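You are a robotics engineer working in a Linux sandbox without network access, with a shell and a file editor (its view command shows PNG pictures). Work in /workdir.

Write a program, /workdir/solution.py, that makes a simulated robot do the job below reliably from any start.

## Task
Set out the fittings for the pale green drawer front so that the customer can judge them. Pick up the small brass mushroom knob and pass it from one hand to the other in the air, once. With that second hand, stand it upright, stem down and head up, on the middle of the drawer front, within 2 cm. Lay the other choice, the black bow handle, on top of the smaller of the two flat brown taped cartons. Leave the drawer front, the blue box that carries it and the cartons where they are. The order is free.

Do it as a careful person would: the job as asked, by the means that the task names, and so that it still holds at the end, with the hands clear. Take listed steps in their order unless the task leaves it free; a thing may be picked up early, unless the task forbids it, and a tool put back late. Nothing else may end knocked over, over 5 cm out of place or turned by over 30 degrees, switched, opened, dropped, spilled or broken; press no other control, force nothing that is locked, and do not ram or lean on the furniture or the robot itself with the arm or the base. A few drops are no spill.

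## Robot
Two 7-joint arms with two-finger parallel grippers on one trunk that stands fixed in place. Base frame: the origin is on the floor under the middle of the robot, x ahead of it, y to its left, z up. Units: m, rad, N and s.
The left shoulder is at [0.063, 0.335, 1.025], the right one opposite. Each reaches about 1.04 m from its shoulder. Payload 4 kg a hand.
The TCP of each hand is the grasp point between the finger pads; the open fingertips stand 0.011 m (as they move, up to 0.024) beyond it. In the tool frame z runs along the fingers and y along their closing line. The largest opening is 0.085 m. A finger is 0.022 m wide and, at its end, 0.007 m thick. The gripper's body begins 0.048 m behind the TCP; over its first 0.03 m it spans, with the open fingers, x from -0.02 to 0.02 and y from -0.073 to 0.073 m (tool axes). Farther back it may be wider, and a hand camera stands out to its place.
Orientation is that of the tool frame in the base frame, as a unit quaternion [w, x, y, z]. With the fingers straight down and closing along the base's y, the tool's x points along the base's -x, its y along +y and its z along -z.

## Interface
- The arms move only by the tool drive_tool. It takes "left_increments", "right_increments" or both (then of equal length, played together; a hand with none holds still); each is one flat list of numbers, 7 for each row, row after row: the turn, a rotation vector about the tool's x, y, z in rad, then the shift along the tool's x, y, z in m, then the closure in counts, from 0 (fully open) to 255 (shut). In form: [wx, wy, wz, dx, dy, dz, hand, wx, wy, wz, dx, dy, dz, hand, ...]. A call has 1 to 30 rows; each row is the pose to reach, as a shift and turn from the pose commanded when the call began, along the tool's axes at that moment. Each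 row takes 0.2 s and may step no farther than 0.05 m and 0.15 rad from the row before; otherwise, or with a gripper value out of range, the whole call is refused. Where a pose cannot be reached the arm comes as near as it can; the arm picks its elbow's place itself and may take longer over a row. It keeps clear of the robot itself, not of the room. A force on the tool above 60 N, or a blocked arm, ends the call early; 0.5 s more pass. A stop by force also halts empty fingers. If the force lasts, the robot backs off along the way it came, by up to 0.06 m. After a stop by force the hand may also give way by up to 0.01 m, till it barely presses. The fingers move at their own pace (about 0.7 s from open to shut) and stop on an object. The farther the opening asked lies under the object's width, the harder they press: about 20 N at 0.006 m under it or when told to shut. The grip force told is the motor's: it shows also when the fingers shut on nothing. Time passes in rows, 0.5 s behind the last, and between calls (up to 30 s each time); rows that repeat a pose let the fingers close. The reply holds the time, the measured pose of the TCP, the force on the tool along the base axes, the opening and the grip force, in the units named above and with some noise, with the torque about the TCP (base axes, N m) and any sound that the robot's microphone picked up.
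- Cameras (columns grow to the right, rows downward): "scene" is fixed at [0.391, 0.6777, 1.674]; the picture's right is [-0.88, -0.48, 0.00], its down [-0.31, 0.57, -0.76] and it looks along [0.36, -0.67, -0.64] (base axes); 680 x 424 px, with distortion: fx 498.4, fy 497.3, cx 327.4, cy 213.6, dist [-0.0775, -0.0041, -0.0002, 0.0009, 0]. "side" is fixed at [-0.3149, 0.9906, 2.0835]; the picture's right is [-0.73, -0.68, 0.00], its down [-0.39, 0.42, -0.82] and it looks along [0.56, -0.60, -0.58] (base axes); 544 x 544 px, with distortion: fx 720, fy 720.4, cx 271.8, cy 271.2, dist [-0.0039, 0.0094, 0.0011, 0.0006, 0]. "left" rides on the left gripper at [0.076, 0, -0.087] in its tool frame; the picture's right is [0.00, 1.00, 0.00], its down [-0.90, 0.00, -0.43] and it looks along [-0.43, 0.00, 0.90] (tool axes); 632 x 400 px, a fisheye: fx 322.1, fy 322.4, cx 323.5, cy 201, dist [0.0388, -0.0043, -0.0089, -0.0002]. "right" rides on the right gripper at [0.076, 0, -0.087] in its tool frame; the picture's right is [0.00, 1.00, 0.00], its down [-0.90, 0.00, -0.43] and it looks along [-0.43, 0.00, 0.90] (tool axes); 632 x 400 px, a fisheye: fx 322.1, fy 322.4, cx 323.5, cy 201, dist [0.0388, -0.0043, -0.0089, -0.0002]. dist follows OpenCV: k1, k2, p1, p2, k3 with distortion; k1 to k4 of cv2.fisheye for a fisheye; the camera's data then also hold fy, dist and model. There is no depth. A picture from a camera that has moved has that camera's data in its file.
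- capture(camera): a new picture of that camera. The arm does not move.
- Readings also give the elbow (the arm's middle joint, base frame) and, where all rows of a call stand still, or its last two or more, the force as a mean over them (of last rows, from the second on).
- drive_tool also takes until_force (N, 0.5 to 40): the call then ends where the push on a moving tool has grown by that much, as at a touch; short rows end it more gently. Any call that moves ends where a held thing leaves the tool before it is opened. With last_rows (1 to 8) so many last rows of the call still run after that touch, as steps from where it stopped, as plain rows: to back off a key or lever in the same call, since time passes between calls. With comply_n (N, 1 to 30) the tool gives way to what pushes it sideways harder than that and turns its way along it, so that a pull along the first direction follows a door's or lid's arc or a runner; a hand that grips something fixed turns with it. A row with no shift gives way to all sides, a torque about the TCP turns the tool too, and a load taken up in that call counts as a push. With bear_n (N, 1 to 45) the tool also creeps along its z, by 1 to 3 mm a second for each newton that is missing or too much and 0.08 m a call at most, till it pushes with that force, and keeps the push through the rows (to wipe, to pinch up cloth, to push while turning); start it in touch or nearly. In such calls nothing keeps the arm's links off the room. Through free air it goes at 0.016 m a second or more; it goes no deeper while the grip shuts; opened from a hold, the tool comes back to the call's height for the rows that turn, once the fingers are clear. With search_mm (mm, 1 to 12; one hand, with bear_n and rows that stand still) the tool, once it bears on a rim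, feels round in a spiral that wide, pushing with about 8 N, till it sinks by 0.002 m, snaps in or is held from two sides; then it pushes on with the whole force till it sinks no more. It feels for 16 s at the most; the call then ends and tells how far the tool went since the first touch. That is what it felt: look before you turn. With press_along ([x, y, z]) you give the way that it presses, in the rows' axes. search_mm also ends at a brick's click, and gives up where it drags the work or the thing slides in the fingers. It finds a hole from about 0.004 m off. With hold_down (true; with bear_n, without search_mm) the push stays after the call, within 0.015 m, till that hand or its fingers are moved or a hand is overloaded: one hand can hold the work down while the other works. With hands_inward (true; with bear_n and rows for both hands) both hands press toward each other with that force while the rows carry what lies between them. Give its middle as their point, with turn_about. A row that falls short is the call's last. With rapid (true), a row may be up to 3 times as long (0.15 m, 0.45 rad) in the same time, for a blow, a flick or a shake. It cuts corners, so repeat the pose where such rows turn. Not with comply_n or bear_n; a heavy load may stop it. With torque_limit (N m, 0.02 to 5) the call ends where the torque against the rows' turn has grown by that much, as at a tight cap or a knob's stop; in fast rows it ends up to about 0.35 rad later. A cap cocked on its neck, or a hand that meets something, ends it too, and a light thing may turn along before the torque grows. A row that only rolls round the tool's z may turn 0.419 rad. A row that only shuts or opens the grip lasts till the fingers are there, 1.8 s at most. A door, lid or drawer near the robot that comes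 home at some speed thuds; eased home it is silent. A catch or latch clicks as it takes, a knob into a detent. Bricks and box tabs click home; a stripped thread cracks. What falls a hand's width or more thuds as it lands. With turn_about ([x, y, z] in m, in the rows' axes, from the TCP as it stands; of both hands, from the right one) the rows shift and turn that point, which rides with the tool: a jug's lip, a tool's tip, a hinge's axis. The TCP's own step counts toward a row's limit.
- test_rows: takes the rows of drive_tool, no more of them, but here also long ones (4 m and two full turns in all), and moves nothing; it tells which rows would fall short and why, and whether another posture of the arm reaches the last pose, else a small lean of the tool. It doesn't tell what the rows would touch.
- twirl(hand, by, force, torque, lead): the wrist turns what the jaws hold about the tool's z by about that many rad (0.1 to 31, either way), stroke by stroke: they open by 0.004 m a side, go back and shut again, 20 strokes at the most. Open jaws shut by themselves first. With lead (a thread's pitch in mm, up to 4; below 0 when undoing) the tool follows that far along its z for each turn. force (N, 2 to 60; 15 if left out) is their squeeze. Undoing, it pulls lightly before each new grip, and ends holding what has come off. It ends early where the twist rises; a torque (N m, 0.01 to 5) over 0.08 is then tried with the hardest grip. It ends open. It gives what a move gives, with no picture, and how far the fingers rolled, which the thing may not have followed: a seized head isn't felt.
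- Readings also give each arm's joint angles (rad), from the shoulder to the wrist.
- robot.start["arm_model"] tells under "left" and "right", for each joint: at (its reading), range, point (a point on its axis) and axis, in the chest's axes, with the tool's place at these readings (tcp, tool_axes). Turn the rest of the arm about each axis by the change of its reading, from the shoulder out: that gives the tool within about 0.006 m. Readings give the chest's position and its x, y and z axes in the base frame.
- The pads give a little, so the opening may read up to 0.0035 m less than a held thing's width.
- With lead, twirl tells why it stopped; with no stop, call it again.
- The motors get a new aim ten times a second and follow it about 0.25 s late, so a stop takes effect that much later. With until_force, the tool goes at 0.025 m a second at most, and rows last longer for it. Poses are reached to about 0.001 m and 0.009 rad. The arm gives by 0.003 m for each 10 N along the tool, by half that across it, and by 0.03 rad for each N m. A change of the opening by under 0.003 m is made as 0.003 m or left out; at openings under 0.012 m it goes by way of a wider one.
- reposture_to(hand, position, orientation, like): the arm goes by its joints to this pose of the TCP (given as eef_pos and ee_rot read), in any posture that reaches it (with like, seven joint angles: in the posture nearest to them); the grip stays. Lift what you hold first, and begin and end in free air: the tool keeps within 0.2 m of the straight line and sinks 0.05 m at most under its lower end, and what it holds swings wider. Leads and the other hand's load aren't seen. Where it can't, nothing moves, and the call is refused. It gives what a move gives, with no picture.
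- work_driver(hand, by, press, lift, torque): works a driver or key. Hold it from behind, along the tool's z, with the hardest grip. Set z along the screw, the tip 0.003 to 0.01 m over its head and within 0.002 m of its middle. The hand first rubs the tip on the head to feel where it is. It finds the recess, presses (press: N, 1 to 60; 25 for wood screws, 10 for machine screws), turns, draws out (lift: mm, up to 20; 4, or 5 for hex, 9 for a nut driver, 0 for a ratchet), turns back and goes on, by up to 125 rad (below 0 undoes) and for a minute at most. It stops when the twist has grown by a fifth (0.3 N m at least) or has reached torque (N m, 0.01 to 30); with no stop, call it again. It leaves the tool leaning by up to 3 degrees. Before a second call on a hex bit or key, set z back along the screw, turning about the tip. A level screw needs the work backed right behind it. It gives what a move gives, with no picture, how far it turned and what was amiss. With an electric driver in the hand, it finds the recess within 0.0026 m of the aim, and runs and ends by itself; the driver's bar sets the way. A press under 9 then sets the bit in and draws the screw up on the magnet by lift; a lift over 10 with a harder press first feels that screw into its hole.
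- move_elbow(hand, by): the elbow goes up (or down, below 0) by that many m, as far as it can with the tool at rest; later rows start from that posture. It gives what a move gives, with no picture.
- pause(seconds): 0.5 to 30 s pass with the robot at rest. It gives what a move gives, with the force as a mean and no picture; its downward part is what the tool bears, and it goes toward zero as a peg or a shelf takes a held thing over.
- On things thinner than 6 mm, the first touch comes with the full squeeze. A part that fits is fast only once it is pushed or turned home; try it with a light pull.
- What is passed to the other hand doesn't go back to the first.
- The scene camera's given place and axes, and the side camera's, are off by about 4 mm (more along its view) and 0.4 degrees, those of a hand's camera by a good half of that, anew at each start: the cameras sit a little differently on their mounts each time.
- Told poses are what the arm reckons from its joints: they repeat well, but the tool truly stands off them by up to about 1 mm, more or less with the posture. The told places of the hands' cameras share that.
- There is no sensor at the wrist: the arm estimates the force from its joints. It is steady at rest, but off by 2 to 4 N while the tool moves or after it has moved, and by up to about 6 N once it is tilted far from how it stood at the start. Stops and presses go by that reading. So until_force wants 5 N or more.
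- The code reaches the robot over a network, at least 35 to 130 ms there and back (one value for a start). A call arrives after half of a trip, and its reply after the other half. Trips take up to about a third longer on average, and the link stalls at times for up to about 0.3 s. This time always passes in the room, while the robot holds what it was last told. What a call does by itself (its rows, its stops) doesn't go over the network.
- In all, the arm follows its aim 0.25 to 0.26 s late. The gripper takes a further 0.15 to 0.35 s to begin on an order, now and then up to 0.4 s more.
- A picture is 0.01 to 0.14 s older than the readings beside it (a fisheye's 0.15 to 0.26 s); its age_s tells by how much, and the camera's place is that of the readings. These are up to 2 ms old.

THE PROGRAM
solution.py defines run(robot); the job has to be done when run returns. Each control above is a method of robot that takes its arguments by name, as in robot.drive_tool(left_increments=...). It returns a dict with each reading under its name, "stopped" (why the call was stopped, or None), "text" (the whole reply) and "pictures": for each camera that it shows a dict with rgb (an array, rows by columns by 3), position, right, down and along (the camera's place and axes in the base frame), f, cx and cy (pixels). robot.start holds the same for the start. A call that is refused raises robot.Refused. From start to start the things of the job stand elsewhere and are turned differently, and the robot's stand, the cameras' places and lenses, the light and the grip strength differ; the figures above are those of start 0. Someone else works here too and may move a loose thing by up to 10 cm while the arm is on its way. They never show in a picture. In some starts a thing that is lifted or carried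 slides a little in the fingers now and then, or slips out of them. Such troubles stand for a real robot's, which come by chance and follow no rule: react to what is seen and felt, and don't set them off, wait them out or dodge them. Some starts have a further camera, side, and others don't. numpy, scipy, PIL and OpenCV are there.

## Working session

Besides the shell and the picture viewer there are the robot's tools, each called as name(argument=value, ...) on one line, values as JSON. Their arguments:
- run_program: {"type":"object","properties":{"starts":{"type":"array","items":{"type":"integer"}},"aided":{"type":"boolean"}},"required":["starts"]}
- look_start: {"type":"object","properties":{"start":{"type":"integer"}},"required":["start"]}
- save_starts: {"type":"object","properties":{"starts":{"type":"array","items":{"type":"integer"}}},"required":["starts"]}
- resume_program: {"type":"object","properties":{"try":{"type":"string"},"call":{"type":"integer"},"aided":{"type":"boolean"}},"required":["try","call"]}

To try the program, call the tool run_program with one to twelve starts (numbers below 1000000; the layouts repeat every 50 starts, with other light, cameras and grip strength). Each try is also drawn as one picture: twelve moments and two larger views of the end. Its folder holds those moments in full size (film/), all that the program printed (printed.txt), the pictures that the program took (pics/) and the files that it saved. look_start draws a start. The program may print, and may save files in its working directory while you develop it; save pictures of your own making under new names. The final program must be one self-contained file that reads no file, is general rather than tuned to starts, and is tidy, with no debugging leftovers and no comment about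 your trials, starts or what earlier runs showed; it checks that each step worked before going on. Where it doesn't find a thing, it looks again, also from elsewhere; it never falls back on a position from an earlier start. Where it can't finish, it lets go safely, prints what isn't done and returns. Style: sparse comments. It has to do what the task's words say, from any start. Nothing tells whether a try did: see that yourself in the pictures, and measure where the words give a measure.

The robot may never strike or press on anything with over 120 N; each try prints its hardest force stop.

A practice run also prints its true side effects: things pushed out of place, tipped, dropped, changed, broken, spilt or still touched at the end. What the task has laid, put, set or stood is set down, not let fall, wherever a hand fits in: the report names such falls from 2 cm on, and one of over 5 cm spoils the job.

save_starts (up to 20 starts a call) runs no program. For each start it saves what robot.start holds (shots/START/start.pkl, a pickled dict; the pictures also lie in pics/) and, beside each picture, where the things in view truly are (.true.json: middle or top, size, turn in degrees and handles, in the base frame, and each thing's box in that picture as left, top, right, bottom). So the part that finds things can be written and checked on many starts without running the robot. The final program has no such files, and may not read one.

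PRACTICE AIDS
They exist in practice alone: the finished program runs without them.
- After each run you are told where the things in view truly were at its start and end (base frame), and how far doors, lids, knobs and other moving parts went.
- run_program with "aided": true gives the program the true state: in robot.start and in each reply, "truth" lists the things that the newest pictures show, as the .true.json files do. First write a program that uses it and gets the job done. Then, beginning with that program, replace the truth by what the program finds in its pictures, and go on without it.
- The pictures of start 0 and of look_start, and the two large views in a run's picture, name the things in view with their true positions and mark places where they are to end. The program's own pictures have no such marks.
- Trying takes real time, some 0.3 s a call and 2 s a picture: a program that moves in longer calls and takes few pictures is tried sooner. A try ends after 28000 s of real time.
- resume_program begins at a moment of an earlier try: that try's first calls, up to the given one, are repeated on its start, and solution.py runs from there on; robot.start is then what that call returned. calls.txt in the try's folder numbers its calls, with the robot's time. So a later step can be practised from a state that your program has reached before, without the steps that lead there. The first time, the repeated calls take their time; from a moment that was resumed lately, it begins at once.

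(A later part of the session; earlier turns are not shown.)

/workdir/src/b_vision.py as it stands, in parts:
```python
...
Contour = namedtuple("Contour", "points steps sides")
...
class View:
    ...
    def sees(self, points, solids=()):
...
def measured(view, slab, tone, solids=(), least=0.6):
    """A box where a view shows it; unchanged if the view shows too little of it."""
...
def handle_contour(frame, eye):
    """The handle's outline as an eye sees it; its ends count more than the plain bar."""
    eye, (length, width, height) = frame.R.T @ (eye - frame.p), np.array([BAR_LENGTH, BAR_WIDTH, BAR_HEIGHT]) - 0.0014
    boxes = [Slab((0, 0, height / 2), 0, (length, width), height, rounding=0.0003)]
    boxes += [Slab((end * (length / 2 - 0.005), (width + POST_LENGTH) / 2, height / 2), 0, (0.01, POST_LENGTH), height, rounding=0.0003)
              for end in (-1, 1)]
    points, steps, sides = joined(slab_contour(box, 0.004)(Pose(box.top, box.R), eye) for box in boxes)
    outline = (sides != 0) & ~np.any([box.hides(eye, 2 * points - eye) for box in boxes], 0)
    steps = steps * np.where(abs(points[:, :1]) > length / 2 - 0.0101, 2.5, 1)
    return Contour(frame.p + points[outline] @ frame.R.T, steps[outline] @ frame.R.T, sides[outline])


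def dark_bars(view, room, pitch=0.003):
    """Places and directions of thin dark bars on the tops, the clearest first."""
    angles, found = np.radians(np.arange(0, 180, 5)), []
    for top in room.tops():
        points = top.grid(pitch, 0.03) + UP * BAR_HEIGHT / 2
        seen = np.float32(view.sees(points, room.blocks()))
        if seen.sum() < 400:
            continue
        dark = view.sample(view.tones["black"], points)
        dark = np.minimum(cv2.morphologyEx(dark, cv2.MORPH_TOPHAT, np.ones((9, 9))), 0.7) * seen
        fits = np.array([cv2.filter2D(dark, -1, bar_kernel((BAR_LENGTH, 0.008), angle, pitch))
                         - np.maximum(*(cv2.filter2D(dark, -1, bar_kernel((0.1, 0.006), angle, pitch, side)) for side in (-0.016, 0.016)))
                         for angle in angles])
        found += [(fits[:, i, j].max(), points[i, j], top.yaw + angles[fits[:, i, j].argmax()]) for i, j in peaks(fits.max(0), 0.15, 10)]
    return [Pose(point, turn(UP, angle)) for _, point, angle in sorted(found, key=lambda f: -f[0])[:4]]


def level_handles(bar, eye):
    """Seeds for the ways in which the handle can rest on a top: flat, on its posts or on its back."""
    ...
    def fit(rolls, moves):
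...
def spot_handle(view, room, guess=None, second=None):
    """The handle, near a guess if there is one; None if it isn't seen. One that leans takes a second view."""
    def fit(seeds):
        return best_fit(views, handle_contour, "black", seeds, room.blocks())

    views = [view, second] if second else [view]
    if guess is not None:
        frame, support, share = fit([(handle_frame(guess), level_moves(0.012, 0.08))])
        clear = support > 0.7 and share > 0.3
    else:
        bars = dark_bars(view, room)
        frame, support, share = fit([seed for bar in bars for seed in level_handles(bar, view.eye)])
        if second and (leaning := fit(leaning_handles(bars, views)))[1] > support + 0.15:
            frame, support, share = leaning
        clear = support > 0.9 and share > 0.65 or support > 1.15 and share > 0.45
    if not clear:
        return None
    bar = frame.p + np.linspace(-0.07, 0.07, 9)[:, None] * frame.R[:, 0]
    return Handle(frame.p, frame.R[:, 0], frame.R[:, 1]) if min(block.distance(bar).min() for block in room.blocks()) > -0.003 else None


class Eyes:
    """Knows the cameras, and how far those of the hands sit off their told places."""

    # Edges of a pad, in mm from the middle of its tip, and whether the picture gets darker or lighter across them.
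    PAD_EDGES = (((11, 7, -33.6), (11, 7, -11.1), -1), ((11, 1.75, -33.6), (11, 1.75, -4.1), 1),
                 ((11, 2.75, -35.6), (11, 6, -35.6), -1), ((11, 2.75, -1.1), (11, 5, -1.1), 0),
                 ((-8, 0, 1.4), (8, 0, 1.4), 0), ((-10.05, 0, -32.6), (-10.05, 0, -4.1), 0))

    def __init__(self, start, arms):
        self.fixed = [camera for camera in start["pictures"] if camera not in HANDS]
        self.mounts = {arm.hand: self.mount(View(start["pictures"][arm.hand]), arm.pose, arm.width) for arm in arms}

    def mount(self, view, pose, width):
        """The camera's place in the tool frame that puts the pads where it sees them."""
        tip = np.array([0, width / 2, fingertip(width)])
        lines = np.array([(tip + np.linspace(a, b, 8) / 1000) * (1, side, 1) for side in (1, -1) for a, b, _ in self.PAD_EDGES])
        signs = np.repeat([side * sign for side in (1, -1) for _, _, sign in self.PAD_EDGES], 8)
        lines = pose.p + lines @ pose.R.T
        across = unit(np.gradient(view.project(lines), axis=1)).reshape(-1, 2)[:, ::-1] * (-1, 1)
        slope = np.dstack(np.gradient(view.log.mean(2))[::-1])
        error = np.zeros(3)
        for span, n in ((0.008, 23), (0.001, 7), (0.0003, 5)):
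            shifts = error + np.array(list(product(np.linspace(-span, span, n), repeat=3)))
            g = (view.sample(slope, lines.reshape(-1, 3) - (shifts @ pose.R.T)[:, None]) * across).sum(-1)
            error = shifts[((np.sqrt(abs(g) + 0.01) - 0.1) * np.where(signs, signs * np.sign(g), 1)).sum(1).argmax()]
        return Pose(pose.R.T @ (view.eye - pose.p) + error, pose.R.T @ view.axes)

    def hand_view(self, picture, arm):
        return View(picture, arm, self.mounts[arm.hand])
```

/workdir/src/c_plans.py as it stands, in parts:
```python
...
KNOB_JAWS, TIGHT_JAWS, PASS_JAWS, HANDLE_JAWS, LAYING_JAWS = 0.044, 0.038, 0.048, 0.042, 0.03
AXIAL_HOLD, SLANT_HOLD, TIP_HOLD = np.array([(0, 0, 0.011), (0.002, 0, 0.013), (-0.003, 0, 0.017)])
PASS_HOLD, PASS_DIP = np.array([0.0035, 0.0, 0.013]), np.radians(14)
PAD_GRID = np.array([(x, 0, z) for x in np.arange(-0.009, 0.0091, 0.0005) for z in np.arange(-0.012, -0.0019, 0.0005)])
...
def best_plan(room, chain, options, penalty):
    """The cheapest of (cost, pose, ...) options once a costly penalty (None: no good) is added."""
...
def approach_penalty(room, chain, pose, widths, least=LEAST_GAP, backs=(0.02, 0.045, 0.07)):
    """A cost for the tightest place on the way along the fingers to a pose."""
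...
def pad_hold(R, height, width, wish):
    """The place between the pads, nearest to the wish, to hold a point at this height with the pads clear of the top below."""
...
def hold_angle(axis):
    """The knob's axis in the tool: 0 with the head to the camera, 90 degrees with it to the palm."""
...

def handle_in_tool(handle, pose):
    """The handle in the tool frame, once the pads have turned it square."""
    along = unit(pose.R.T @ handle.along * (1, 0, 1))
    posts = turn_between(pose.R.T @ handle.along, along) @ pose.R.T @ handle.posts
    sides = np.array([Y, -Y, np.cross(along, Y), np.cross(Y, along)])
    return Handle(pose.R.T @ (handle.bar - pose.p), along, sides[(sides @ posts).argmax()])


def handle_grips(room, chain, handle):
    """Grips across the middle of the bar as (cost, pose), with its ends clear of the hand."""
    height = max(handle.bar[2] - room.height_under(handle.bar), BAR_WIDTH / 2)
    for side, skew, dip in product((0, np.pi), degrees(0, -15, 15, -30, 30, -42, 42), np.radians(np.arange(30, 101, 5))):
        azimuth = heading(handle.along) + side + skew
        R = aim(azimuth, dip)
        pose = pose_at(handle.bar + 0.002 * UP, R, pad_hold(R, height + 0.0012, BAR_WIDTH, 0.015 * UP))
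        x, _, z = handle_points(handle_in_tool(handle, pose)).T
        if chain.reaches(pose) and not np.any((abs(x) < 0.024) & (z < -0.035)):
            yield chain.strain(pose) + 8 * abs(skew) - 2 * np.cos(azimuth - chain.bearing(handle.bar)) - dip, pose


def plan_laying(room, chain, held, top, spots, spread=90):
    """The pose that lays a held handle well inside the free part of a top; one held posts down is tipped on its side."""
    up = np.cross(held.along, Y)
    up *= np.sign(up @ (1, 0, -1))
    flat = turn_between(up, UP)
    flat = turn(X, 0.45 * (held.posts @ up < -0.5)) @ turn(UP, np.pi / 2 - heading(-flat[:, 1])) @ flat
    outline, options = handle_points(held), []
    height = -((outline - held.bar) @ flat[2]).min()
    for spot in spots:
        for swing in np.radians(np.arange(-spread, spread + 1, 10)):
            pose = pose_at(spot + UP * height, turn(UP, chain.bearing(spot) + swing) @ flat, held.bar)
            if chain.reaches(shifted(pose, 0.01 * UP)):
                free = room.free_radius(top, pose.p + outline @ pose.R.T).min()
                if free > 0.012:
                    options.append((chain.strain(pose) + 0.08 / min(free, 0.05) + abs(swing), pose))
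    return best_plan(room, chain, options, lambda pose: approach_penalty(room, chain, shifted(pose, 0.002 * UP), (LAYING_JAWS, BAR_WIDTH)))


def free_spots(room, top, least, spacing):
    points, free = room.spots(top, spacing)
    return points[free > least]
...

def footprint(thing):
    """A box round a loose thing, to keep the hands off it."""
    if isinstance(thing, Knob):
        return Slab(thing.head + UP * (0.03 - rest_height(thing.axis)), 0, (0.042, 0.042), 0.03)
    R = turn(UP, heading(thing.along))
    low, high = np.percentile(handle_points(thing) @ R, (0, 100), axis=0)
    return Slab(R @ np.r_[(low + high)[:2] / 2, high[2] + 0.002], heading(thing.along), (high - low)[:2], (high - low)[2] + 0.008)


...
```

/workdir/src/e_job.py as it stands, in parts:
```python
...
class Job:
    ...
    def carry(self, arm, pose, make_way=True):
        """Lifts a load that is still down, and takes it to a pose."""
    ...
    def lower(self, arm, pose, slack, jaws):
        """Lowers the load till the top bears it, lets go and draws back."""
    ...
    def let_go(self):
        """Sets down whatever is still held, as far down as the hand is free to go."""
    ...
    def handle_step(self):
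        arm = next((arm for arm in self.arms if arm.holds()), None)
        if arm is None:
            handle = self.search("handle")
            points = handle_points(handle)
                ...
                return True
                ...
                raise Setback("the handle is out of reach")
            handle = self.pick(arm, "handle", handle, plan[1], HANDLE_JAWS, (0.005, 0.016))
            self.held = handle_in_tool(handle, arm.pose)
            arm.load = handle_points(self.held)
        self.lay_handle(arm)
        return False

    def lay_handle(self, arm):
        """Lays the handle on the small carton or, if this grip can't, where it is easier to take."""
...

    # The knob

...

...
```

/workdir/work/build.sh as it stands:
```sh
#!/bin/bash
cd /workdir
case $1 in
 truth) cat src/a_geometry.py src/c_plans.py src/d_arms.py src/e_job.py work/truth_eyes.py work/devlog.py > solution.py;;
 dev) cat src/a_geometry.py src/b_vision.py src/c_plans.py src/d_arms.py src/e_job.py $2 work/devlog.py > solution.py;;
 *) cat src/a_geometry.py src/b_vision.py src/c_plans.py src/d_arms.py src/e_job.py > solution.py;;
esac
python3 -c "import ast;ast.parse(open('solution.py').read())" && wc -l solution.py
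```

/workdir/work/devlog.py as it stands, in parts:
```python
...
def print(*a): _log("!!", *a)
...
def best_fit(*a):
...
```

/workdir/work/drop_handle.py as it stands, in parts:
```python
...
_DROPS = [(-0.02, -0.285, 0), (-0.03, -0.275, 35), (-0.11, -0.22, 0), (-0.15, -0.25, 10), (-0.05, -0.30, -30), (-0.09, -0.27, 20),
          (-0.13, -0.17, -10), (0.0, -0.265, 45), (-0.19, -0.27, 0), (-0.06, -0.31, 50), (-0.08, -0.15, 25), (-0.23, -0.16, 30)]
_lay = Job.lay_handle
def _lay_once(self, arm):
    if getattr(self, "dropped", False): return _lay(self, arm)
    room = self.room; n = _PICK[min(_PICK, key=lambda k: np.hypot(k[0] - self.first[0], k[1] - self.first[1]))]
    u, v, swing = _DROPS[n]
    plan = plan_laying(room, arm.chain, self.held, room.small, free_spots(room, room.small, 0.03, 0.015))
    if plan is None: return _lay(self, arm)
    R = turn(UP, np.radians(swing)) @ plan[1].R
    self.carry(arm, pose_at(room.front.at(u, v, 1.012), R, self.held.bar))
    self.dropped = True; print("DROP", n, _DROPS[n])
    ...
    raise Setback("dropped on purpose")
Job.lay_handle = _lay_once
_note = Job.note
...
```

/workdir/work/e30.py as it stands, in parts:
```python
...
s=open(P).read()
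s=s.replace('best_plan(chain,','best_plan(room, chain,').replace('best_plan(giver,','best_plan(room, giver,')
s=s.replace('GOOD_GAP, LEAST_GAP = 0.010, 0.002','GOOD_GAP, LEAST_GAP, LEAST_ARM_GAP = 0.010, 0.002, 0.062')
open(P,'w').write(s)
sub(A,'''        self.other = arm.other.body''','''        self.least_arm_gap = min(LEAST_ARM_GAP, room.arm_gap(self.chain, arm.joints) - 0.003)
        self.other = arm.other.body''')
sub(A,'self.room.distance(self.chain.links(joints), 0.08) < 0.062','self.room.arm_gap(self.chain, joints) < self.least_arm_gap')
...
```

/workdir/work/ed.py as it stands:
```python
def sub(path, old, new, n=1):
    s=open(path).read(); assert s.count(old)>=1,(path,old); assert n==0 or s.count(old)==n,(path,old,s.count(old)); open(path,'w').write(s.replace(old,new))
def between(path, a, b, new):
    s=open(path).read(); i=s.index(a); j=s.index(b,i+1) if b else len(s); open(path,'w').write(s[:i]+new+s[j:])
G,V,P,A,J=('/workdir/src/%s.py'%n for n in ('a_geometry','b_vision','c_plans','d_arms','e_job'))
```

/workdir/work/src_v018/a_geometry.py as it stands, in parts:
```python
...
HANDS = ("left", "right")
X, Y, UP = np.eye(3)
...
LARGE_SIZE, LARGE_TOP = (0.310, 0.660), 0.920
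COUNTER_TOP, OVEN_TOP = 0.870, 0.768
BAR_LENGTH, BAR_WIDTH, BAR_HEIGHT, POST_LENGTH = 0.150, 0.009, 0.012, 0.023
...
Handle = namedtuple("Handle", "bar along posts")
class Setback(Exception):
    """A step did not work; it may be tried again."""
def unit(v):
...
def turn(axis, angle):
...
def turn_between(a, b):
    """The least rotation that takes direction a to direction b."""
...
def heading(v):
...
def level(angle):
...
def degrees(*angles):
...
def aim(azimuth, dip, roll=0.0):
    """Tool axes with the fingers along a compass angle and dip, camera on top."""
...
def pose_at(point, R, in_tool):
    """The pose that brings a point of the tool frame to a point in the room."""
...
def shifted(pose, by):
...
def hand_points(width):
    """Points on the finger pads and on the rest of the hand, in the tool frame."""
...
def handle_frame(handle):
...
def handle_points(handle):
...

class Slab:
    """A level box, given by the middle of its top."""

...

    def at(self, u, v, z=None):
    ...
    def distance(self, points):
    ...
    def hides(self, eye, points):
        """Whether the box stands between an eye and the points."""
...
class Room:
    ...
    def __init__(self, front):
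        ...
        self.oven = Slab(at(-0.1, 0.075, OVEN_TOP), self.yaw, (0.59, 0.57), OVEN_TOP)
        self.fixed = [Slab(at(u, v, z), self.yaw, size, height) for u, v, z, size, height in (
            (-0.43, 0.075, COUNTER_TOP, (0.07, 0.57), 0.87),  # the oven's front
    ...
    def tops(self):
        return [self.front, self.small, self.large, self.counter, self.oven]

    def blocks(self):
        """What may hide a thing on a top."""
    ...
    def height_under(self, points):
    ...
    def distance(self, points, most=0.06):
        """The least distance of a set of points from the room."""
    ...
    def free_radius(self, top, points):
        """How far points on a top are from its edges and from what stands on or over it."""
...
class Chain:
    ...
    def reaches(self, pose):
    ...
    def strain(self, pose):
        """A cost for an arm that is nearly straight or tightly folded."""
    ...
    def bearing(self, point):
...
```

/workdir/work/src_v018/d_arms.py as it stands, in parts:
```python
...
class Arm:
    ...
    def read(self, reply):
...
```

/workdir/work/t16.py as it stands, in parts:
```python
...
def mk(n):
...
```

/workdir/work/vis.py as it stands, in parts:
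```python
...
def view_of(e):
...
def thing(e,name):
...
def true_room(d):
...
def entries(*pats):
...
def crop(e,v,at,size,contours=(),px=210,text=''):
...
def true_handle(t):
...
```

View /tmp/m.png

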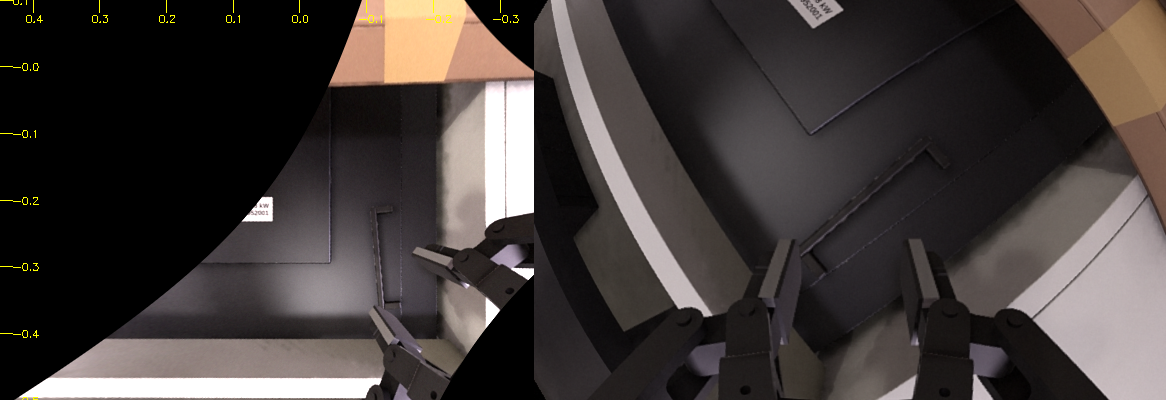

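```bash
cd /workdir/work; cat > e33.py <<'E'
from ed import *
sub(G,'COUNTER_TOP, OVEN_TOP = 0.870, 0.768','COUNTER_TOP, OVEN_TOP = 0.870, 0.753')
sub(G,'''        self.fixed = [Slab''','''        self.oven_panel = Slab(at(-0.1, 0.075, 0.768), self.yaw, (0.39, 0.24), 0.015)
        self.fixed = [Slab''')
sub(G,'self.counter, self.oven]','self.counter, self.oven_panel, self.oven]')
sub(G,'''class Slab:''','''def handle_spine(handle):
    """Points on the middle lines of the bar and the posts."""
    bar = handle.bar + np.linspace(-0.07, 0.07, 9)[:, None] * handle.along
    return np.vstack([bar, bar[[0, -1]] + POST_LENGTH * handle.posts])


class Slab:''')
between(V,'    if guess is not None:\n        frame, support, share = fit([(handle_frame','        clear = support > 0.7','''    if guess is not None:
        # From close by the ends may be out of sight, so only the place across the bar is measured.
        moves = np.array([np.r_[0.012 * level(heading(guess.along) + np.pi / 2), 0, 0, 0], np.r_[0, 0, 0, 0.08 * UP]])
        frame, support, share = fit([(handle_frame(guess), moves)])
''')
between(V,'    bar = frame.p + np.linspace(-0.07','class Eyes','''    handle = Handle(frame.p, frame.R[:, 0], frame.R[:, 1])
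    return handle if min(block.distance(handle_spine(handle)).min() for block in room.blocks()) > -0.004 else None


''')
between(P,'def handle_in_tool','def footprint','''def handle_in_tool(handle, pose):
    """The handle in the tool frame, once the pads have turned it square."""
    bar, along = pose.R.T @ (handle.bar - pose.p), pose.R.T @ handle.along
    square = unit(along * (1, 0, 1))
    sides = np.array([Y, -Y, np.cross(square, Y), np.cross(Y, square)])
    posts = sides[(sides @ turn_between(along, square) @ pose.R.T @ handle.posts).argmax()]
    return Handle(bar + (HANDLE_HOLD - bar) @ along * (along - square), square, posts)


def handle_grips(room, chain, handle):
    """Grips across the bar as (cost, pose, opening), at its middle for choice."""
    for station in (0, -0.04, 0.04):
        point = handle.bar + station * handle.along
        height = max(point[2] - room.height_under(point), BAR_WIDTH / 2)
        for side, skew, dip in product((0, np.pi), degrees(0, -15, 15, -30, 30, -42, 42), np.radians(np.arange(30, 101, 5))):
            azimuth = heading(handle.along) + side + skew
            R = aim(azimuth, dip)
            if chain.reaches(pose := pose_at(point + 0.002 * UP, R, pad_hold(R, height + 0.0012, BAR_WIDTH, HANDLE_HOLD))):
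                cost = chain.strain(pose) + 8 * abs(skew) + 150 * abs(station) - 2 * np.cos(azimuth - chain.bearing(point)) - dip
                yield cost, pose, HANDLE_JAWS
                if abs(skew) < 0.3:
                    yield cost + 3, pose, LAYING_JAWS


def plan_laying_on(room, chain, held, top, spots, spread):
    """The pose that lays a held handle well inside the free part of a top; one that is not held flat is tipped on its side."""
    up = np.cross(held.along, Y)
    flat = turn_between(up * np.sign(up @ (1, 0, -1)), UP)
    flat = turn(UP, np.pi / 2 - heading(-flat[:, 1])) @ flat
    outline, options = handle_points(held), []
    for roll in (0,) if held.posts[1] else (-0.7, 0.7):
        axes = turn(X, roll) @ flat
        height = held.bar @ axes[2] - min((outline @ axes[2]).min(), (np.vstack(hand_points(LAYING_JAWS)) @ axes[2]).min() - 0.0015)
        for spot, swing in product(spots, np.radians(np.arange(-spread, spread + 1, 10))):
            pose = pose_at(spot + UP * height, turn(UP, chain.bearing(spot) + swing) @ axes, held.bar)
            if chain.reaches(shifted(pose, 0.01 * UP)):
                free = room.free_radius(top, pose.p + outline @ pose.R.T).min()
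                if free > 0.012:
                    options.append((chain.strain(pose) + 0.08 / min(free, 0.05) + abs(swing), pose))
    return best_plan(room, chain, options, lambda pose: approach_penalty(room, chain, shifted(pose, 0.002 * UP), (LAYING_JAWS, BAR_WIDTH)))


def free_spots(room, top, least, spacing):
    points, free = room.spots(top, spacing)
    return points[free > least]


def plan_laying(room, chain, held, spacing=0.015, spread=90):
    """Lays the handle on the small carton or, if this grip can't, on the counter where the arm can take it at any slant."""
    if plan := plan_laying_on(room, chain, held, room.small, free_spots(room, room.small, 0.03, spacing), spread):
        return min(plan[0], 9), plan[1]
    spots = free_spots(room, room.counter, 0.09, 0.03)
    spots = spots[np.argsort(abs(np.linalg.norm((spots - chain.shoulder)[:, :2], axis=1) - 0.66))[:25]]
    plan = plan_laying_on(room, chain, held, room.counter, spots, 10)
    return plan and (9, plan[1])


def plan_handle_pick(room, chain, handle):
    """The best grip on the handle that can turn it square and lay it down, as (cost, pose, opening)."""
    least, layings = min(0.004, room.distance(handle_spine(handle))) - 0.001, {}

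    def penalty(pose, jaws):
        held = handle_in_tool(handle, pose)
        x, _, z = handle_points(held).T
        if np.any((abs(x) < 0.024) & (z < -0.035)) or room.distance(pose.p + handle_spine(held) @ pose.R.T) < least:
            return None
        tight = approach_penalty(room, chain, pose, (jaws, BAR_WIDTH))
        if tight is None:
            return None
        kind = round(np.degrees(hold_angle(held.along)) % 180 / 5), round(held.bar[0] / 0.03)
        if kind not in layings:
            layings[kind] = plan_laying(room, chain, held, 0.025, 50)
        return layings[kind] and tight + layings[kind][0]

    return best_plan(room, chain, list(handle_grips(room, chain, handle)), penalty)


''')
sub(P,'''PASS_HOLD, PASS_DIP = np.array([0.0035, 0.0, 0.013]), np.radians(14)''','''HANDLE_HOLD, PASS_HOLD, PASS_DIP = 0.015 * UP, np.array([0.0035, 0.0, 0.013]), np.radians(14)''')
sub(J,'plan[1], HANDLE_JAWS, (0.005, 0.016))','*plan[1:], (0.005, 0.016))')
between(J,'        self.lay_handle(arm)','    # The knob','''        if plan := plan_laying(self.room, arm.chain, self.held):
            self.carry(arm, shifted(plan[1], 0.018 * UP))
            self.lower(arm, plan[1], 0.002, LAYING_JAWS)
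            self.placed.add("handle")
            return False
        self.let_go()
        raise Setback("no place for the handle is within reach")

''')
E
python3 e33.py; cat > t36.py <<'E'
from t16 import *
def pose_of(room,u,v,yaw,roll):
    R=turn(UP,np.radians(yaw))@turn(X,np.radians(roll)); h=Handle(np.zeros(3),R[:,0],R[:,1])
    p=room.front.at(u,v,1.0); p[2]=room.height_under(np.r_[p[:2],.9])-handle_points(h)[:,2].min()
    return Handle(p,h.along,h.posts)
if __name__=='__main__':
  for n in eval(sys.argv[1]):
    arms,room,th=mk(n); c=arms['right'].chain
    for u in (-.08,.04):
      for roll in (0,90):
        row=[]
        for v,yaw in product((-.315,-.33,-.35),(0,20,-20)):
            h=pose_of(room,u,v,yaw,roll)
            if room.distance(handle_points(h)+.003*UP)<0: row.append('x'); continue
            t=time.time(); p=plan_handle_pick(room,c,h)
            row.append('%s(%.0fs)'%('%.0f'%p[0] if p else 'NO',time.time()-t))
        print(n,u,roll,*row,flush=True)
E
(OMP_NUM_THREADS=1 python3 t36.py "[7]" > /tmp/a.txt & OMP_NUM_THREADS=1 python3 t36.py "[17]" > /tmp/b.txt; wait); cat /tmp/a.txt /tmp/b.txt
```

```text
7 -0.08 0 NO(0s) x x 3(1s) -0(1s) x 0(1s) -0(1s) 2(2s)
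7 -0.08 90 12(2s) 6(2s) 12(1s) 3(1s) -0(1s) 6(1s) -0(1s) -0(1s) 1(1s)
7 0.04 0 10(1s) x x 2(1s) -0(1s) 6(1s) 0(1s) -0(1s) 4(1s)
7 0.04 90 5(1s) 6(1s) 12(1s) 2(1s) -0(1s) 6(1s) -0(1s) -0(1s) 3(1s)
17 -0.08 0 NO(0s) x x 2(1s) -0(1s) x -0(1s) -0(1s) 2(1s)
17 -0.08 90 12(2s) 6(2s) 12(1s) 3(1s) -0(1s) 6(1s) -0(1s) -0(1s) 1(1s)
17 0.04 0 10(1s) x x 2(1s) -0(1s) 6(1s) -0(1s) -0(1s) 3(1s)
17 0.04 90 5(1s) 6(2s) 12(1s) 2(1s) -0(1s) 6(1s) -0(1s) -0(1s) 2(1s)
```

```bash
cd /workdir/work; cat > t37.py <<'E'
import vis
from vis import *
LOG=[]; _bf=vis.best_fit
def bf(*a):
    r=_bf(*a); LOG.append(np.round(r[1:],2).tolist()); return r
vis.best_fit=bf
def err(h,t): return None if h is None else np.linalg.norm(h.bar+.0115*h.posts-t['centre'])*1e3
if sys.argv[1]=='oven':
  for pat in ('019_start25','019_start41'):
    es=[e for e in entries(pat) if e['camera'] in HANDS and 28<e['n']<260 and thing(e,'bow handle')]; room=true_room(es[0]['run'])
    out=[]
    for e in es:
        t=thing(e,'bow handle'); v=view_of(e)
        if np.linalg.norm(v.eye-t['centre'])>.4 or not v.sees(np.array(t['centre']),room.blocks()): continue
        LOG.clear(); h=spot_handle(v,room); out.append((e['n'],h and round(err(h,t)),LOG[0]))
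        if len(out)>11: break
    print(pat,out)
else:
  rows=[]
  for e in entries('018_start3','016_start2','017_start1'):
    t=thing(e,'bow handle')
    if not t or e['camera'] not in HANDS or t['tilt'] not in (0,180) or 'search' not in e['who']: continue
    v=view_of(e); room=true_room(e['run']); d=np.linalg.norm(v.eye-t['centre'])
    if e['n']>60 and 'look_at' in e['who'] and d>.33: continue
    LOG.clear(); h=spot_handle(v,room); rows.append((d,t['centre'][2],-1 if h is None else err(h,t),*LOG[0],v.sees(handle_points(true_handle(t)),room.blocks()).mean()))
    if rows[-1][2]>8 or (h is None and rows[-1][-1]>.7): print(e['run'][-11:],e['n'],np.round(rows[-1],2),h and np.round(h.posts[2]))
  rows=np.array(rows)
  for name,m in (('close counter',(rows[:,0]<.35)&(rows[:,1]<.9)),('close carton',(rows[:,0]<.35)&(rows[:,1]>.9)),('far',rows[:,0]>.35)):
    r=rows[m&(rows[:,2]>=0)]; print(name,m.sum(),len(r),np.percentile(r[:,2],[50,100]),np.percentile(r[:,3],[0,10,50]))
E
(OMP_NUM_THREADS=1 python3 t37.py oven > /tmp/a.txt 2>&1 & OMP_NUM_THREADS=1 python3 t37.py all > /tmp/b.txt 2>&1; wait); cat /tmp/a.txt /tmp/b.txt
```

```text
019_start25 [(49, None, [0.81, 1.0]), (55, None, [0.7, 0.85]), (57, None, [0.73, 0.84]), (93, None, [0.85, 1.0]), (95, None, [0.8, 0.68]), (118, None, [0.59, 1.0]), (120, 1, [1.1, 1.0]), (133, None, [0.8, 1.0]), (145, None, [0.63, 1.0]), (147, None, [0.57, 0.97]), (179, None, [1.02, 0.32]), (181, None, [0.59, 1.0])]
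019_start41 [(37, 11, [1.22, 1.0]), (39, None, [0.64, 1.0]), (52, None, [0.88, 1.0]), (54, None, [0.75, 1.0]), (58, None, [0.79, 1.0]), (66, 2, [0.92, 1.0]), (68, 3, [1.02, 1.0]), (110, None, [0.75, 1.0]), (112, None, [0.69, 0.63]), (200, None, [0.8, 1.0]), (204, 10, [1.01, 1.0]), (206, None, [0.86, 0.87])]
018_start31 10 [ 0.85  0.88 10.75  1.58  1.    1.  ] 0.0
018_start34 10 [ 0.74  0.88 10.28  1.42  1.    1.  ] 0.0
018_start34 32 [ 0.26  0.98 -1.    0.82  1.    1.  ] None
018_start34 93 [ 0.25  0.98 -1.    0.89  1.    1.  ] None
017_start13 90 [ 0.26  0.98 -1.    0.9   1.    1.  ] None
017_start17 10 [0.83 0.88 8.61 1.38 1.   1.  ] 0.0
close counter 24 23 [1.022 2.173] [1.16 1.29 1.38]
close carton 41 33 [1.188 2.548] [1.02  1.052 1.15 ]
far 58 20 [ 3.048 10.752] [1.08  1.234 1.45 ]
```

```bash
cd /workdir/work; grep -A1 "^32 capture\|^93 capture" ../runs/018_start34/dev.txt | cut -c1-170; cat > t38.py <<'E'
from vis import *
ims=[]
for pat,n in (('018_start34',32),('018_start34',93),('017_start13',90),('019_start41',39),('019_start41',37),('019_start25',145)):
    e=[e for e in entries(pat) if e['n']==n][0]; v=view_of(e); room=true_room(e['run']); t=thing(e,'bow handle')
    bars=dark_bars(v,room); print([(np.round(b.p-t['centre'],3).tolist(),round(np.degrees(heading(b.R[:,0])))) for b in bars],t['yaw'])
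    f,s,sh=best_fit([v],handle_contour,'black',[x for b in bars for x in level_handles(b,v.eye)],room.blocks())
    ims.append(crop(e,v,np.array(t['centre']),.1,[handle_contour(f,v.eye)],px=400,text='%.2f pz%.0f'%(s,f.R[2,1])))
cv2.imwrite('/tmp/m.png',np.vstack([np.hstack(ims[:3]),np.hstack(ims[3:])]))
E
python3 t38.py
```

```text
32 capture right look<look_at<search_views<search 
   spot_handle  at [ 0.92  -0.055  0.981] yaw -161 | err [2.6 1.9 0. ] | true [0.917, -0.057, 0.981] tilt 0 yaw -162.0 [[0.97 1.  ]]
--
93 capture right look<look_at<search_views<search 
   spot_handle  at [ 0.919 -0.056  0.981] yaw -161 | err [1.9 1.2 0. ] | true [0.917, -0.057, 0.981] tilt 0 yaw -162.0 [[1.02 1.  ]]
[([-0.062, 0.087, 0.092], 0), ([-0.005, 0.013, 0.0], 20), ([0.121, -0.185, -0.105], 90), ([0.121, -0.308, -0.105], 90)] -162.0
[([-0.065, 0.087, 0.092], 0), ([-0.002, 0.013, 0.0], 20), ([0.118, -0.185, -0.105], 90), ([0.121, -0.251, -0.105], 90)] -162.0
[([-0.065, 0.083, 0.092], 0), ([0.004, 0.015, 0.0], 15), ([0.118, -0.303, -0.105], 90), ([0.118, -0.192, -0.105], 90)] -163.0
[([0.093, 0.022, -0.01], 0), ([0.091, 0.013, 0.005], 0), ([-0.142, -0.203, 0.107], 90), ([-0.031, -0.152, 0.107], 90)] 110.0
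[([0.092, -0.11, 0.107], 5), ([0.003, 0.004, -0.01], 110), ([0.087, 0.022, -0.01], 0), ([-0.003, -0.134, -0.01], 0)] 110.0
[([-0.014, 0.254, 0.015], 90), ([-0.012, 0.269, 0.0], 90), ([-0.072, 0.011, 0.0], 5), ([-0.036, 0.014, 0.0], 5)] 5.0
```

View /tmp/m.png

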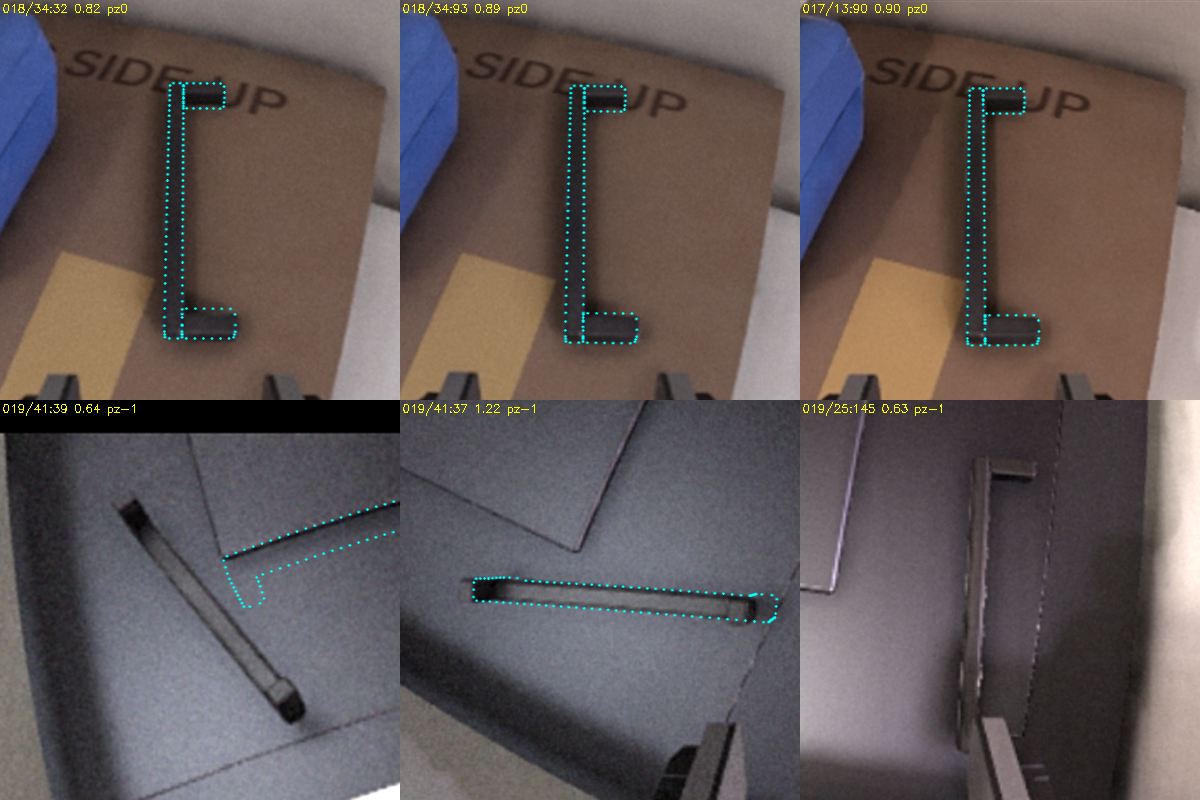

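```bash
cd /workdir/work; cat > e34.py <<'E'
from ed import *
between(V,'    outline = (sides != 0) & ~np.any([box.hides','def dark_bars','''    at_post = abs(points[:, 0]) > length / 2 - 0.0101
    at_seam = at_post & (abs(points[:, 1] - width / 2) < 1e-4)
    outline = (sides != 0) & ~at_seam & ~np.any([box.hides(eye, 2 * points - eye) for box in boxes], 0)
    steps = steps * np.where(at_post, 2.5, 1)[:, None]
    return Contour(frame.p + points[outline] @ frame.R.T, steps[outline] @ frame.R.T, sides[outline])


''')
s=open('drop_handle.py').read()
s=s.replace('''_lay = Job.lay_handle
def _lay_once(self, arm):
    if getattr(self, "dropped", False): return _lay(self, arm)
    room = self.room; n''','''_carry = Job.carry
def _lay_once(self, arm, pose, **k):
    if getattr(self, "dropped", False) or pose.p[2] < .97: return _carry(self, arm, pose, **k)
    room = self.room; n''').replace('''    plan = plan_laying(room, arm.chain, self.held, room.small, free_spots(room, room.small, 0.03, 0.015))
    if plan is None: return _lay(self, arm)
''','').replace('plan[1].R','pose.R').replace('self.carry(arm, pose_at','_carry(self, arm, pose_at').replace('Job.lay_handle = ','Job.carry = ')
s=s.replace('(-0.13, -0.17, -10)','(-0.04, -0.29, -15)').replace('(-0.23, -0.16, 30)','(0.01, -0.30, 20)')
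open('drop_handle.py','w').write(s)
E
python3 e34.py; OMP_NUM_THREADS=1 python3 t37.py all; ./build.sh dev work/drop_handle.py
```

```text
018_start31 10 [ 0.85  0.88 10.9   1.58  1.    1.  ] 0.0
018_start34 10 [0.74 0.88 9.98 1.45 1.   1.  ] 0.0
017_start17 10 [0.83 0.88 8.52 1.39 1.   1.  ] 0.0
close counter 24 23 [1.04  2.249] [1.3   1.312 1.39 ]
close carton 41 36 [1.236 3.269] [0.97 1.07 1.17]
far 58 21 [ 2.971 10.903] [1.09 1.25 1.46]
1879 solution.py
```

run_program(starts=[7,8,10,15,17,25,30,37,41], aided=true)

```text
start 7: the program ran to its end; ended at 99 s after 51 calls; force stops 0; side effects: none; picture: runs/020_start7/film.png
truly, at the start (base frame, m): brass knob middle [0.763, 0.422, 0.988], turned 9.0 degrees; drawer front middle [0.82, 0.18, 1.058], turned 0.0 degrees; bow handle middle [0.639, -0.359, 0.876], turned -175.0 degrees; runner kit carton middle [0.858, 0.197, 0.947], turned -90.0 degrees
truly, at the end (base frame, m): brass knob middle [0.763, 0.422, 0.988], turned 9.0 degrees; drawer front middle [0.82, 0.18, 1.058], turned 0.0 degrees; bow handle middle [0.861, -0.001, 0.981], turned -166.0 degrees; runner kit carton middle [0.858, 0.197, 0.947], turned -90.0 degrees
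truly, parts that move: lunch box lid turns from 0 (shut) to 105 (open) degrees: -0 at the start, -0 to -0 on the way, -0 at the end
['DROP 0 (-0.02, -0.285, 0)', 'Setback: dropped on purpose', 'Done.']

start 8: the program ran to its end; ended at 164 s after 82 calls; force stops 0; side effects: bow was dropped, not set down; bow handle was let fall 11 cm into its place; picture: runs/020_start8/film.png
truly, at the start (base frame, m): brass knob middle [0.803, 0.268, 0.988], turned 161.0 degrees; drawer front middle [0.82, 0.13, 1.058], turned 0.0 degrees; bow handle middle [0.568, -0.634, 0.876], turned 147.0 degrees; runner kit carton middle [0.858, 0.147, 0.947], turned -90.0 degrees
truly, at the end (base frame, m): brass knob middle [0.803, 0.268, 0.988], turned 161.0 degrees; drawer front middle [0.82, 0.13, 1.058], turned 0.0 degrees; bow handle middle [0.873, -0.185, 0.876], turned -175.0 degrees; runner kit carton middle [0.858, 0.147, 0.947], turned -90.0 degrees
truly, parts that move: lunch box lid turns from 0 (shut) to 105 (open) degrees: -0 at the start, -0 to -0 on the way, -0 at the end
['Setback: the handle is out of reach', 'Setback: the handle is out of reach', 'Setback: the handle is out of reach', 'Setback: the handle is out of reach', 'Setback: the handle is out of reach', 'Setback: the handle is out of reach', 'Setback: the handle is out of reach', 'Setback: the handle is out of reach', 'Setback: the handle is out of reach', 'Setback: the handle is out of reach', 'Setback: the handle is not where it was', 'Not done: the handle does not lie on the small carton.']

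start 10: the program ran to its end; ended at 1295 s after 620 calls; force stops 0; side effects: bow was dropped, not set down; picture: runs/020_start10/film.png
truly, at the start (base frame, m): brass knob middle [0.765, 0.249, 0.988], turned -41.0 degrees; drawer front middle [0.82, 0.08, 1.058], turned 0.0 degrees; bow handle middle [0.687, -0.489, 0.876], turned -136.0 degrees; runner kit carton middle [0.858, 0.097, 0.947], turned -90.0 degrees
truly, at the end (base frame, m): brass knob middle [0.765, 0.249, 0.988], turned -41.0 degrees; drawer front middle [0.82, 0.08, 1.058], turned 0.0 degrees; bow handle middle [0.641, -0.061, 0.759], turned -133.0 degrees; runner kit carton middle [0.858, 0.097, 0.947], turned -90.0 degrees
truly, parts that move: lunch box lid turns from 0 (shut) to 105 (open) degrees: -0 at the start, -0 to -0 on the way, -0 at the end; oven temperature dial turns from 0 (shut) to 270 (open) degrees: 0 at the start, 0 to 0 on the way, 0 at the end; oven mode dial turns from 0 (shut) to 120 (open) degrees: 0 at the start, 0 to 0 on the way, 0 at the end
['Setback: dropped on purpose', 'Setback: the handle is not where it was', 'Setback: the handle was not found', 'Setback: the handle was not found', 'Setback: the handle was not found', 'Setback: the handle was not found', 'Setback: the handle is not where it was', 'Setback: the handle was not found', 'Setback: the handle is out of reach', 'Setback: the handle was not found', 'Setback: the handle is out of reach', 'Not done: the handle does not lie on the small carton.']

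start 15: the program ran to its end; ended at 1264 s after 608 calls; force stops 0; side effects: bow was dropped, not set down; bow handle was let fall 9 cm into its place; picture: runs/020_start15/film.png
truly, at the start (base frame, m): brass knob middle [0.796, 0.333, 0.988], turned -171.0 degrees; drawer front middle [0.77, 0.08, 1.058], turned 0.0 degrees; bow handle middle [0.693, -0.642, 0.876], turned 6.0 degrees; runner kit carton middle [0.808, 0.097, 0.947], turned -90.0 degrees
truly, at the end (base frame, m): brass knob middle [0.796, 0.333, 0.988], turned -171.0 degrees; drawer front middle [0.77, 0.08, 1.058], turned 0.0 degrees; bow handle middle [0.555, -0.09, 0.9], turned 40.0 degrees; runner kit carton middle [0.808, 0.097, 0.947], turned -90.0 degrees
truly, parts that move: lunch box lid turns from 0 (shut) to 105 (open) degrees: -0 at the start, -0 to -0 on the way, -0 at the end; oven temperature dial turns from 0 (shut) to 270 (open) degrees: 0 at the start, 0 to 0 on the way, 0 at the end; oven mode dial turns from 0 (shut) to 120 (open) degrees: 0 at the start, 0 to 0 on the way, 0 at the end
['Setback: right hand: stopped in row 3 (right hand): the h', 'Setback: right hand: stopped in row 4 (right hand): the h', 'DROP 3 (-0.15, -0.25, 10)', 'Setback: dropped on purpose', 'Setback: the handle is not where it was', 'Setback: the handle was not found', 'Setback: the handle was not found', 'Setback: the handle is not where it was', 'Setback: the handle was not found', 'Setback: the handle was not found', 'Setback: the handle was not found', 'Not done: the handle does not lie on the small carton.']

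start 17: the program ran to its end; ended at 98 s after 50 calls; force stops 0; side effects: none; picture: runs/020_start17/film.png
truly, at the start (base frame, m): brass knob middle [0.968, 0.243, 0.988], turned -46.0 degrees; drawer front middle [0.82, 0.03, 1.058], turned 0.0 degrees; bow handle middle [0.66, -0.563, 0.876], turned -3.0 degrees; runner kit carton middle [0.858, 0.047, 0.947], turned -90.0 degrees
truly, at the end (base frame, m): brass knob middle [0.968, 0.243, 0.988], turned -46.0 degrees; drawer front middle [0.82, 0.03, 1.058], turned 0.0 degrees; bow handle middle [0.857, -0.161, 0.981], turned 3.0 degrees; runner kit carton middle [0.858, 0.047, 0.947], turned -89.0 degrees
truly, parts that move: lunch box lid turns from 0 (shut) to 105 (open) degrees: -0 at the start, -0 to -0 on the way, -0 at the end; oven temperature dial turns from 0 (shut) to 270 (open) degrees: 0 at the start, 0 to 0 on the way, 0 at the end
['DROP 4 (-0.05, -0.3, -30)', 'Setback: dropped on purpose', 'Done.']

start 25: the program ran to its end; ended at 125 s after 66 calls; force stops 0; side effects: none; picture: runs/020_start25/film.png
truly, at the start (base frame, m): brass knob middle [0.952, 0.252, 0.988], turned -116.0 degrees; drawer front middle [0.82, 0.13, 1.058], turned 0.0 degrees; bow handle middle [0.814, -0.342, 0.876], turned 171.0 degrees; runner kit carton middle [0.858, 0.147, 0.947], turned -90.0 degrees
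truly, at the end (base frame, m): brass knob middle [0.952, 0.252, 0.988], turned -116.0 degrees; drawer front middle [0.82, 0.13, 1.058], turned 0.0 degrees; bow handle middle [0.861, -0.056, 0.981], turned -171.0 degrees; runner kit carton middle [0.858, 0.147, 0.947], turned -90.0 degrees
truly, parts that move: lunch box lid turns from 0 (shut) to 105 (open) degrees: -0 at the start, -0 to -0 on the way, -0 at the end; oven temperature dial turns from 0 (shut) to 270 (open) degrees: 0 at the start, 0 to 0 on the way, 0 at the end
['Setback: right hand: stopped in row 8 (right hand): the h', 'DROP 6 (-0.04, -0.29, -15)', 'Setback: dropped on purpose', 'Done.']

start 30: the program ran to its end; ended at 126 s after 55 calls; force stops 0; side effects: none; picture: runs/020_start30/film.png
truly, at the start (base frame, m): brass knob middle [0.908, 0.268, 0.988], turned 106.0 degrees; drawer front middle [0.82, 0.13, 1.058], turned 0.0 degrees; bow handle middle [0.587, -0.701, 0.876], turned 130.0 degrees; runner kit carton middle [0.858, 0.147, 0.947], turned -90.0 degrees
truly, at the end (base frame, m): brass knob middle [0.908, 0.268, 0.988], turned 107.0 degrees; drawer front middle [0.82, 0.13, 1.058], turned 0.0 degrees; bow handle middle [0.859, -0.07, 0.981], turned -171.0 degrees; runner kit carton middle [0.858, 0.147, 0.947], turned -90.0 degrees
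truly, parts that move: lunch box lid turns from 0 (shut) to 105 (open) degrees: -0 at the start, -0 to -0 on the way, -0 at the end; oven temperature dial turns from 0 (shut) to 270 (open) degrees: 0 at the start, 0 to 0 on the way, 0 at the end
['DROP 8 (-0.19, -0.27, 0)', 'Setback: dropped on purpose', 'Done.']

start 37: the program ran to its end; ended at 307 s after 139 calls; force stops 0; side effects: none; picture: runs/020_start37/film.png
truly, at the start (base frame, m): brass knob middle [0.92, 0.343, 0.988], turned -17.0 degrees; drawer front middle [0.82, 0.18, 1.058], turned 0.0 degrees; bow handle middle [0.785, -0.344, 0.876], turned 3.0 degrees; runner kit carton middle [0.858, 0.197, 0.947], turned -90.0 degrees
truly, at the end (base frame, m): brass knob middle [0.92, 0.343, 0.988], turned -17.0 degrees; drawer front middle [0.825, 0.186, 1.058], turned 2.0 degrees; bow handle middle [0.863, -0.012, 0.981], turned -14.0 degrees; runner kit carton middle [0.858, 0.197, 0.947], turned -90.0 degrees
truly, parts that move: lunch box lid turns from 0 (shut) to 105 (open) degrees: -0 at the start, -0 to -0 on the way, -0 at the end; oven temperature dial turns from 0 (shut) to 270 (open) degrees: 0 at the start, 0 to 0 on the way, 0 at the end; oven mode dial turns from 0 (shut) to 120 (open) degrees: 0 at the start, 0 to 0 on the way, 0 at the end
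['DROP 10 (-0.08, -0.15, 25)', 'Setback: dropped on purpose', 'Setback: the handle was not found', 'Done.']

start 41: the program ran to its end; ended at 108 s after 54 calls; force stops 0; side effects: none; picture: runs/020_start41/film.png
truly, at the start (base frame, m): brass knob middle [0.762, 0.277, 0.988], turned 173.0 degrees; drawer front middle [0.82, 0.08, 1.058], turned 0.0 degrees; bow handle middle [0.782, -0.515, 0.876], turned 154.0 degrees; runner kit carton middle [0.858, 0.097, 0.947], turned -90.0 degrees
truly, at the end (base frame, m): brass knob middle [0.762, 0.277, 0.988], turned 173.0 degrees; drawer front middle [0.82, 0.08, 1.058], turned 0.0 degrees; bow handle middle [0.862, -0.115, 0.981], turned -174.0 degrees; runner kit carton middle [0.858, 0.097, 0.947], turned -90.0 degrees
truly, parts that move: lunch box lid turns from 0 (shut) to 105 (open) degrees: -0 at the start, -0 to -0 on the way, -0 at the end
['DROP 11 (0.01, -0.3, 20)', 'Setback: dropped on purpose', 'Done.']
```

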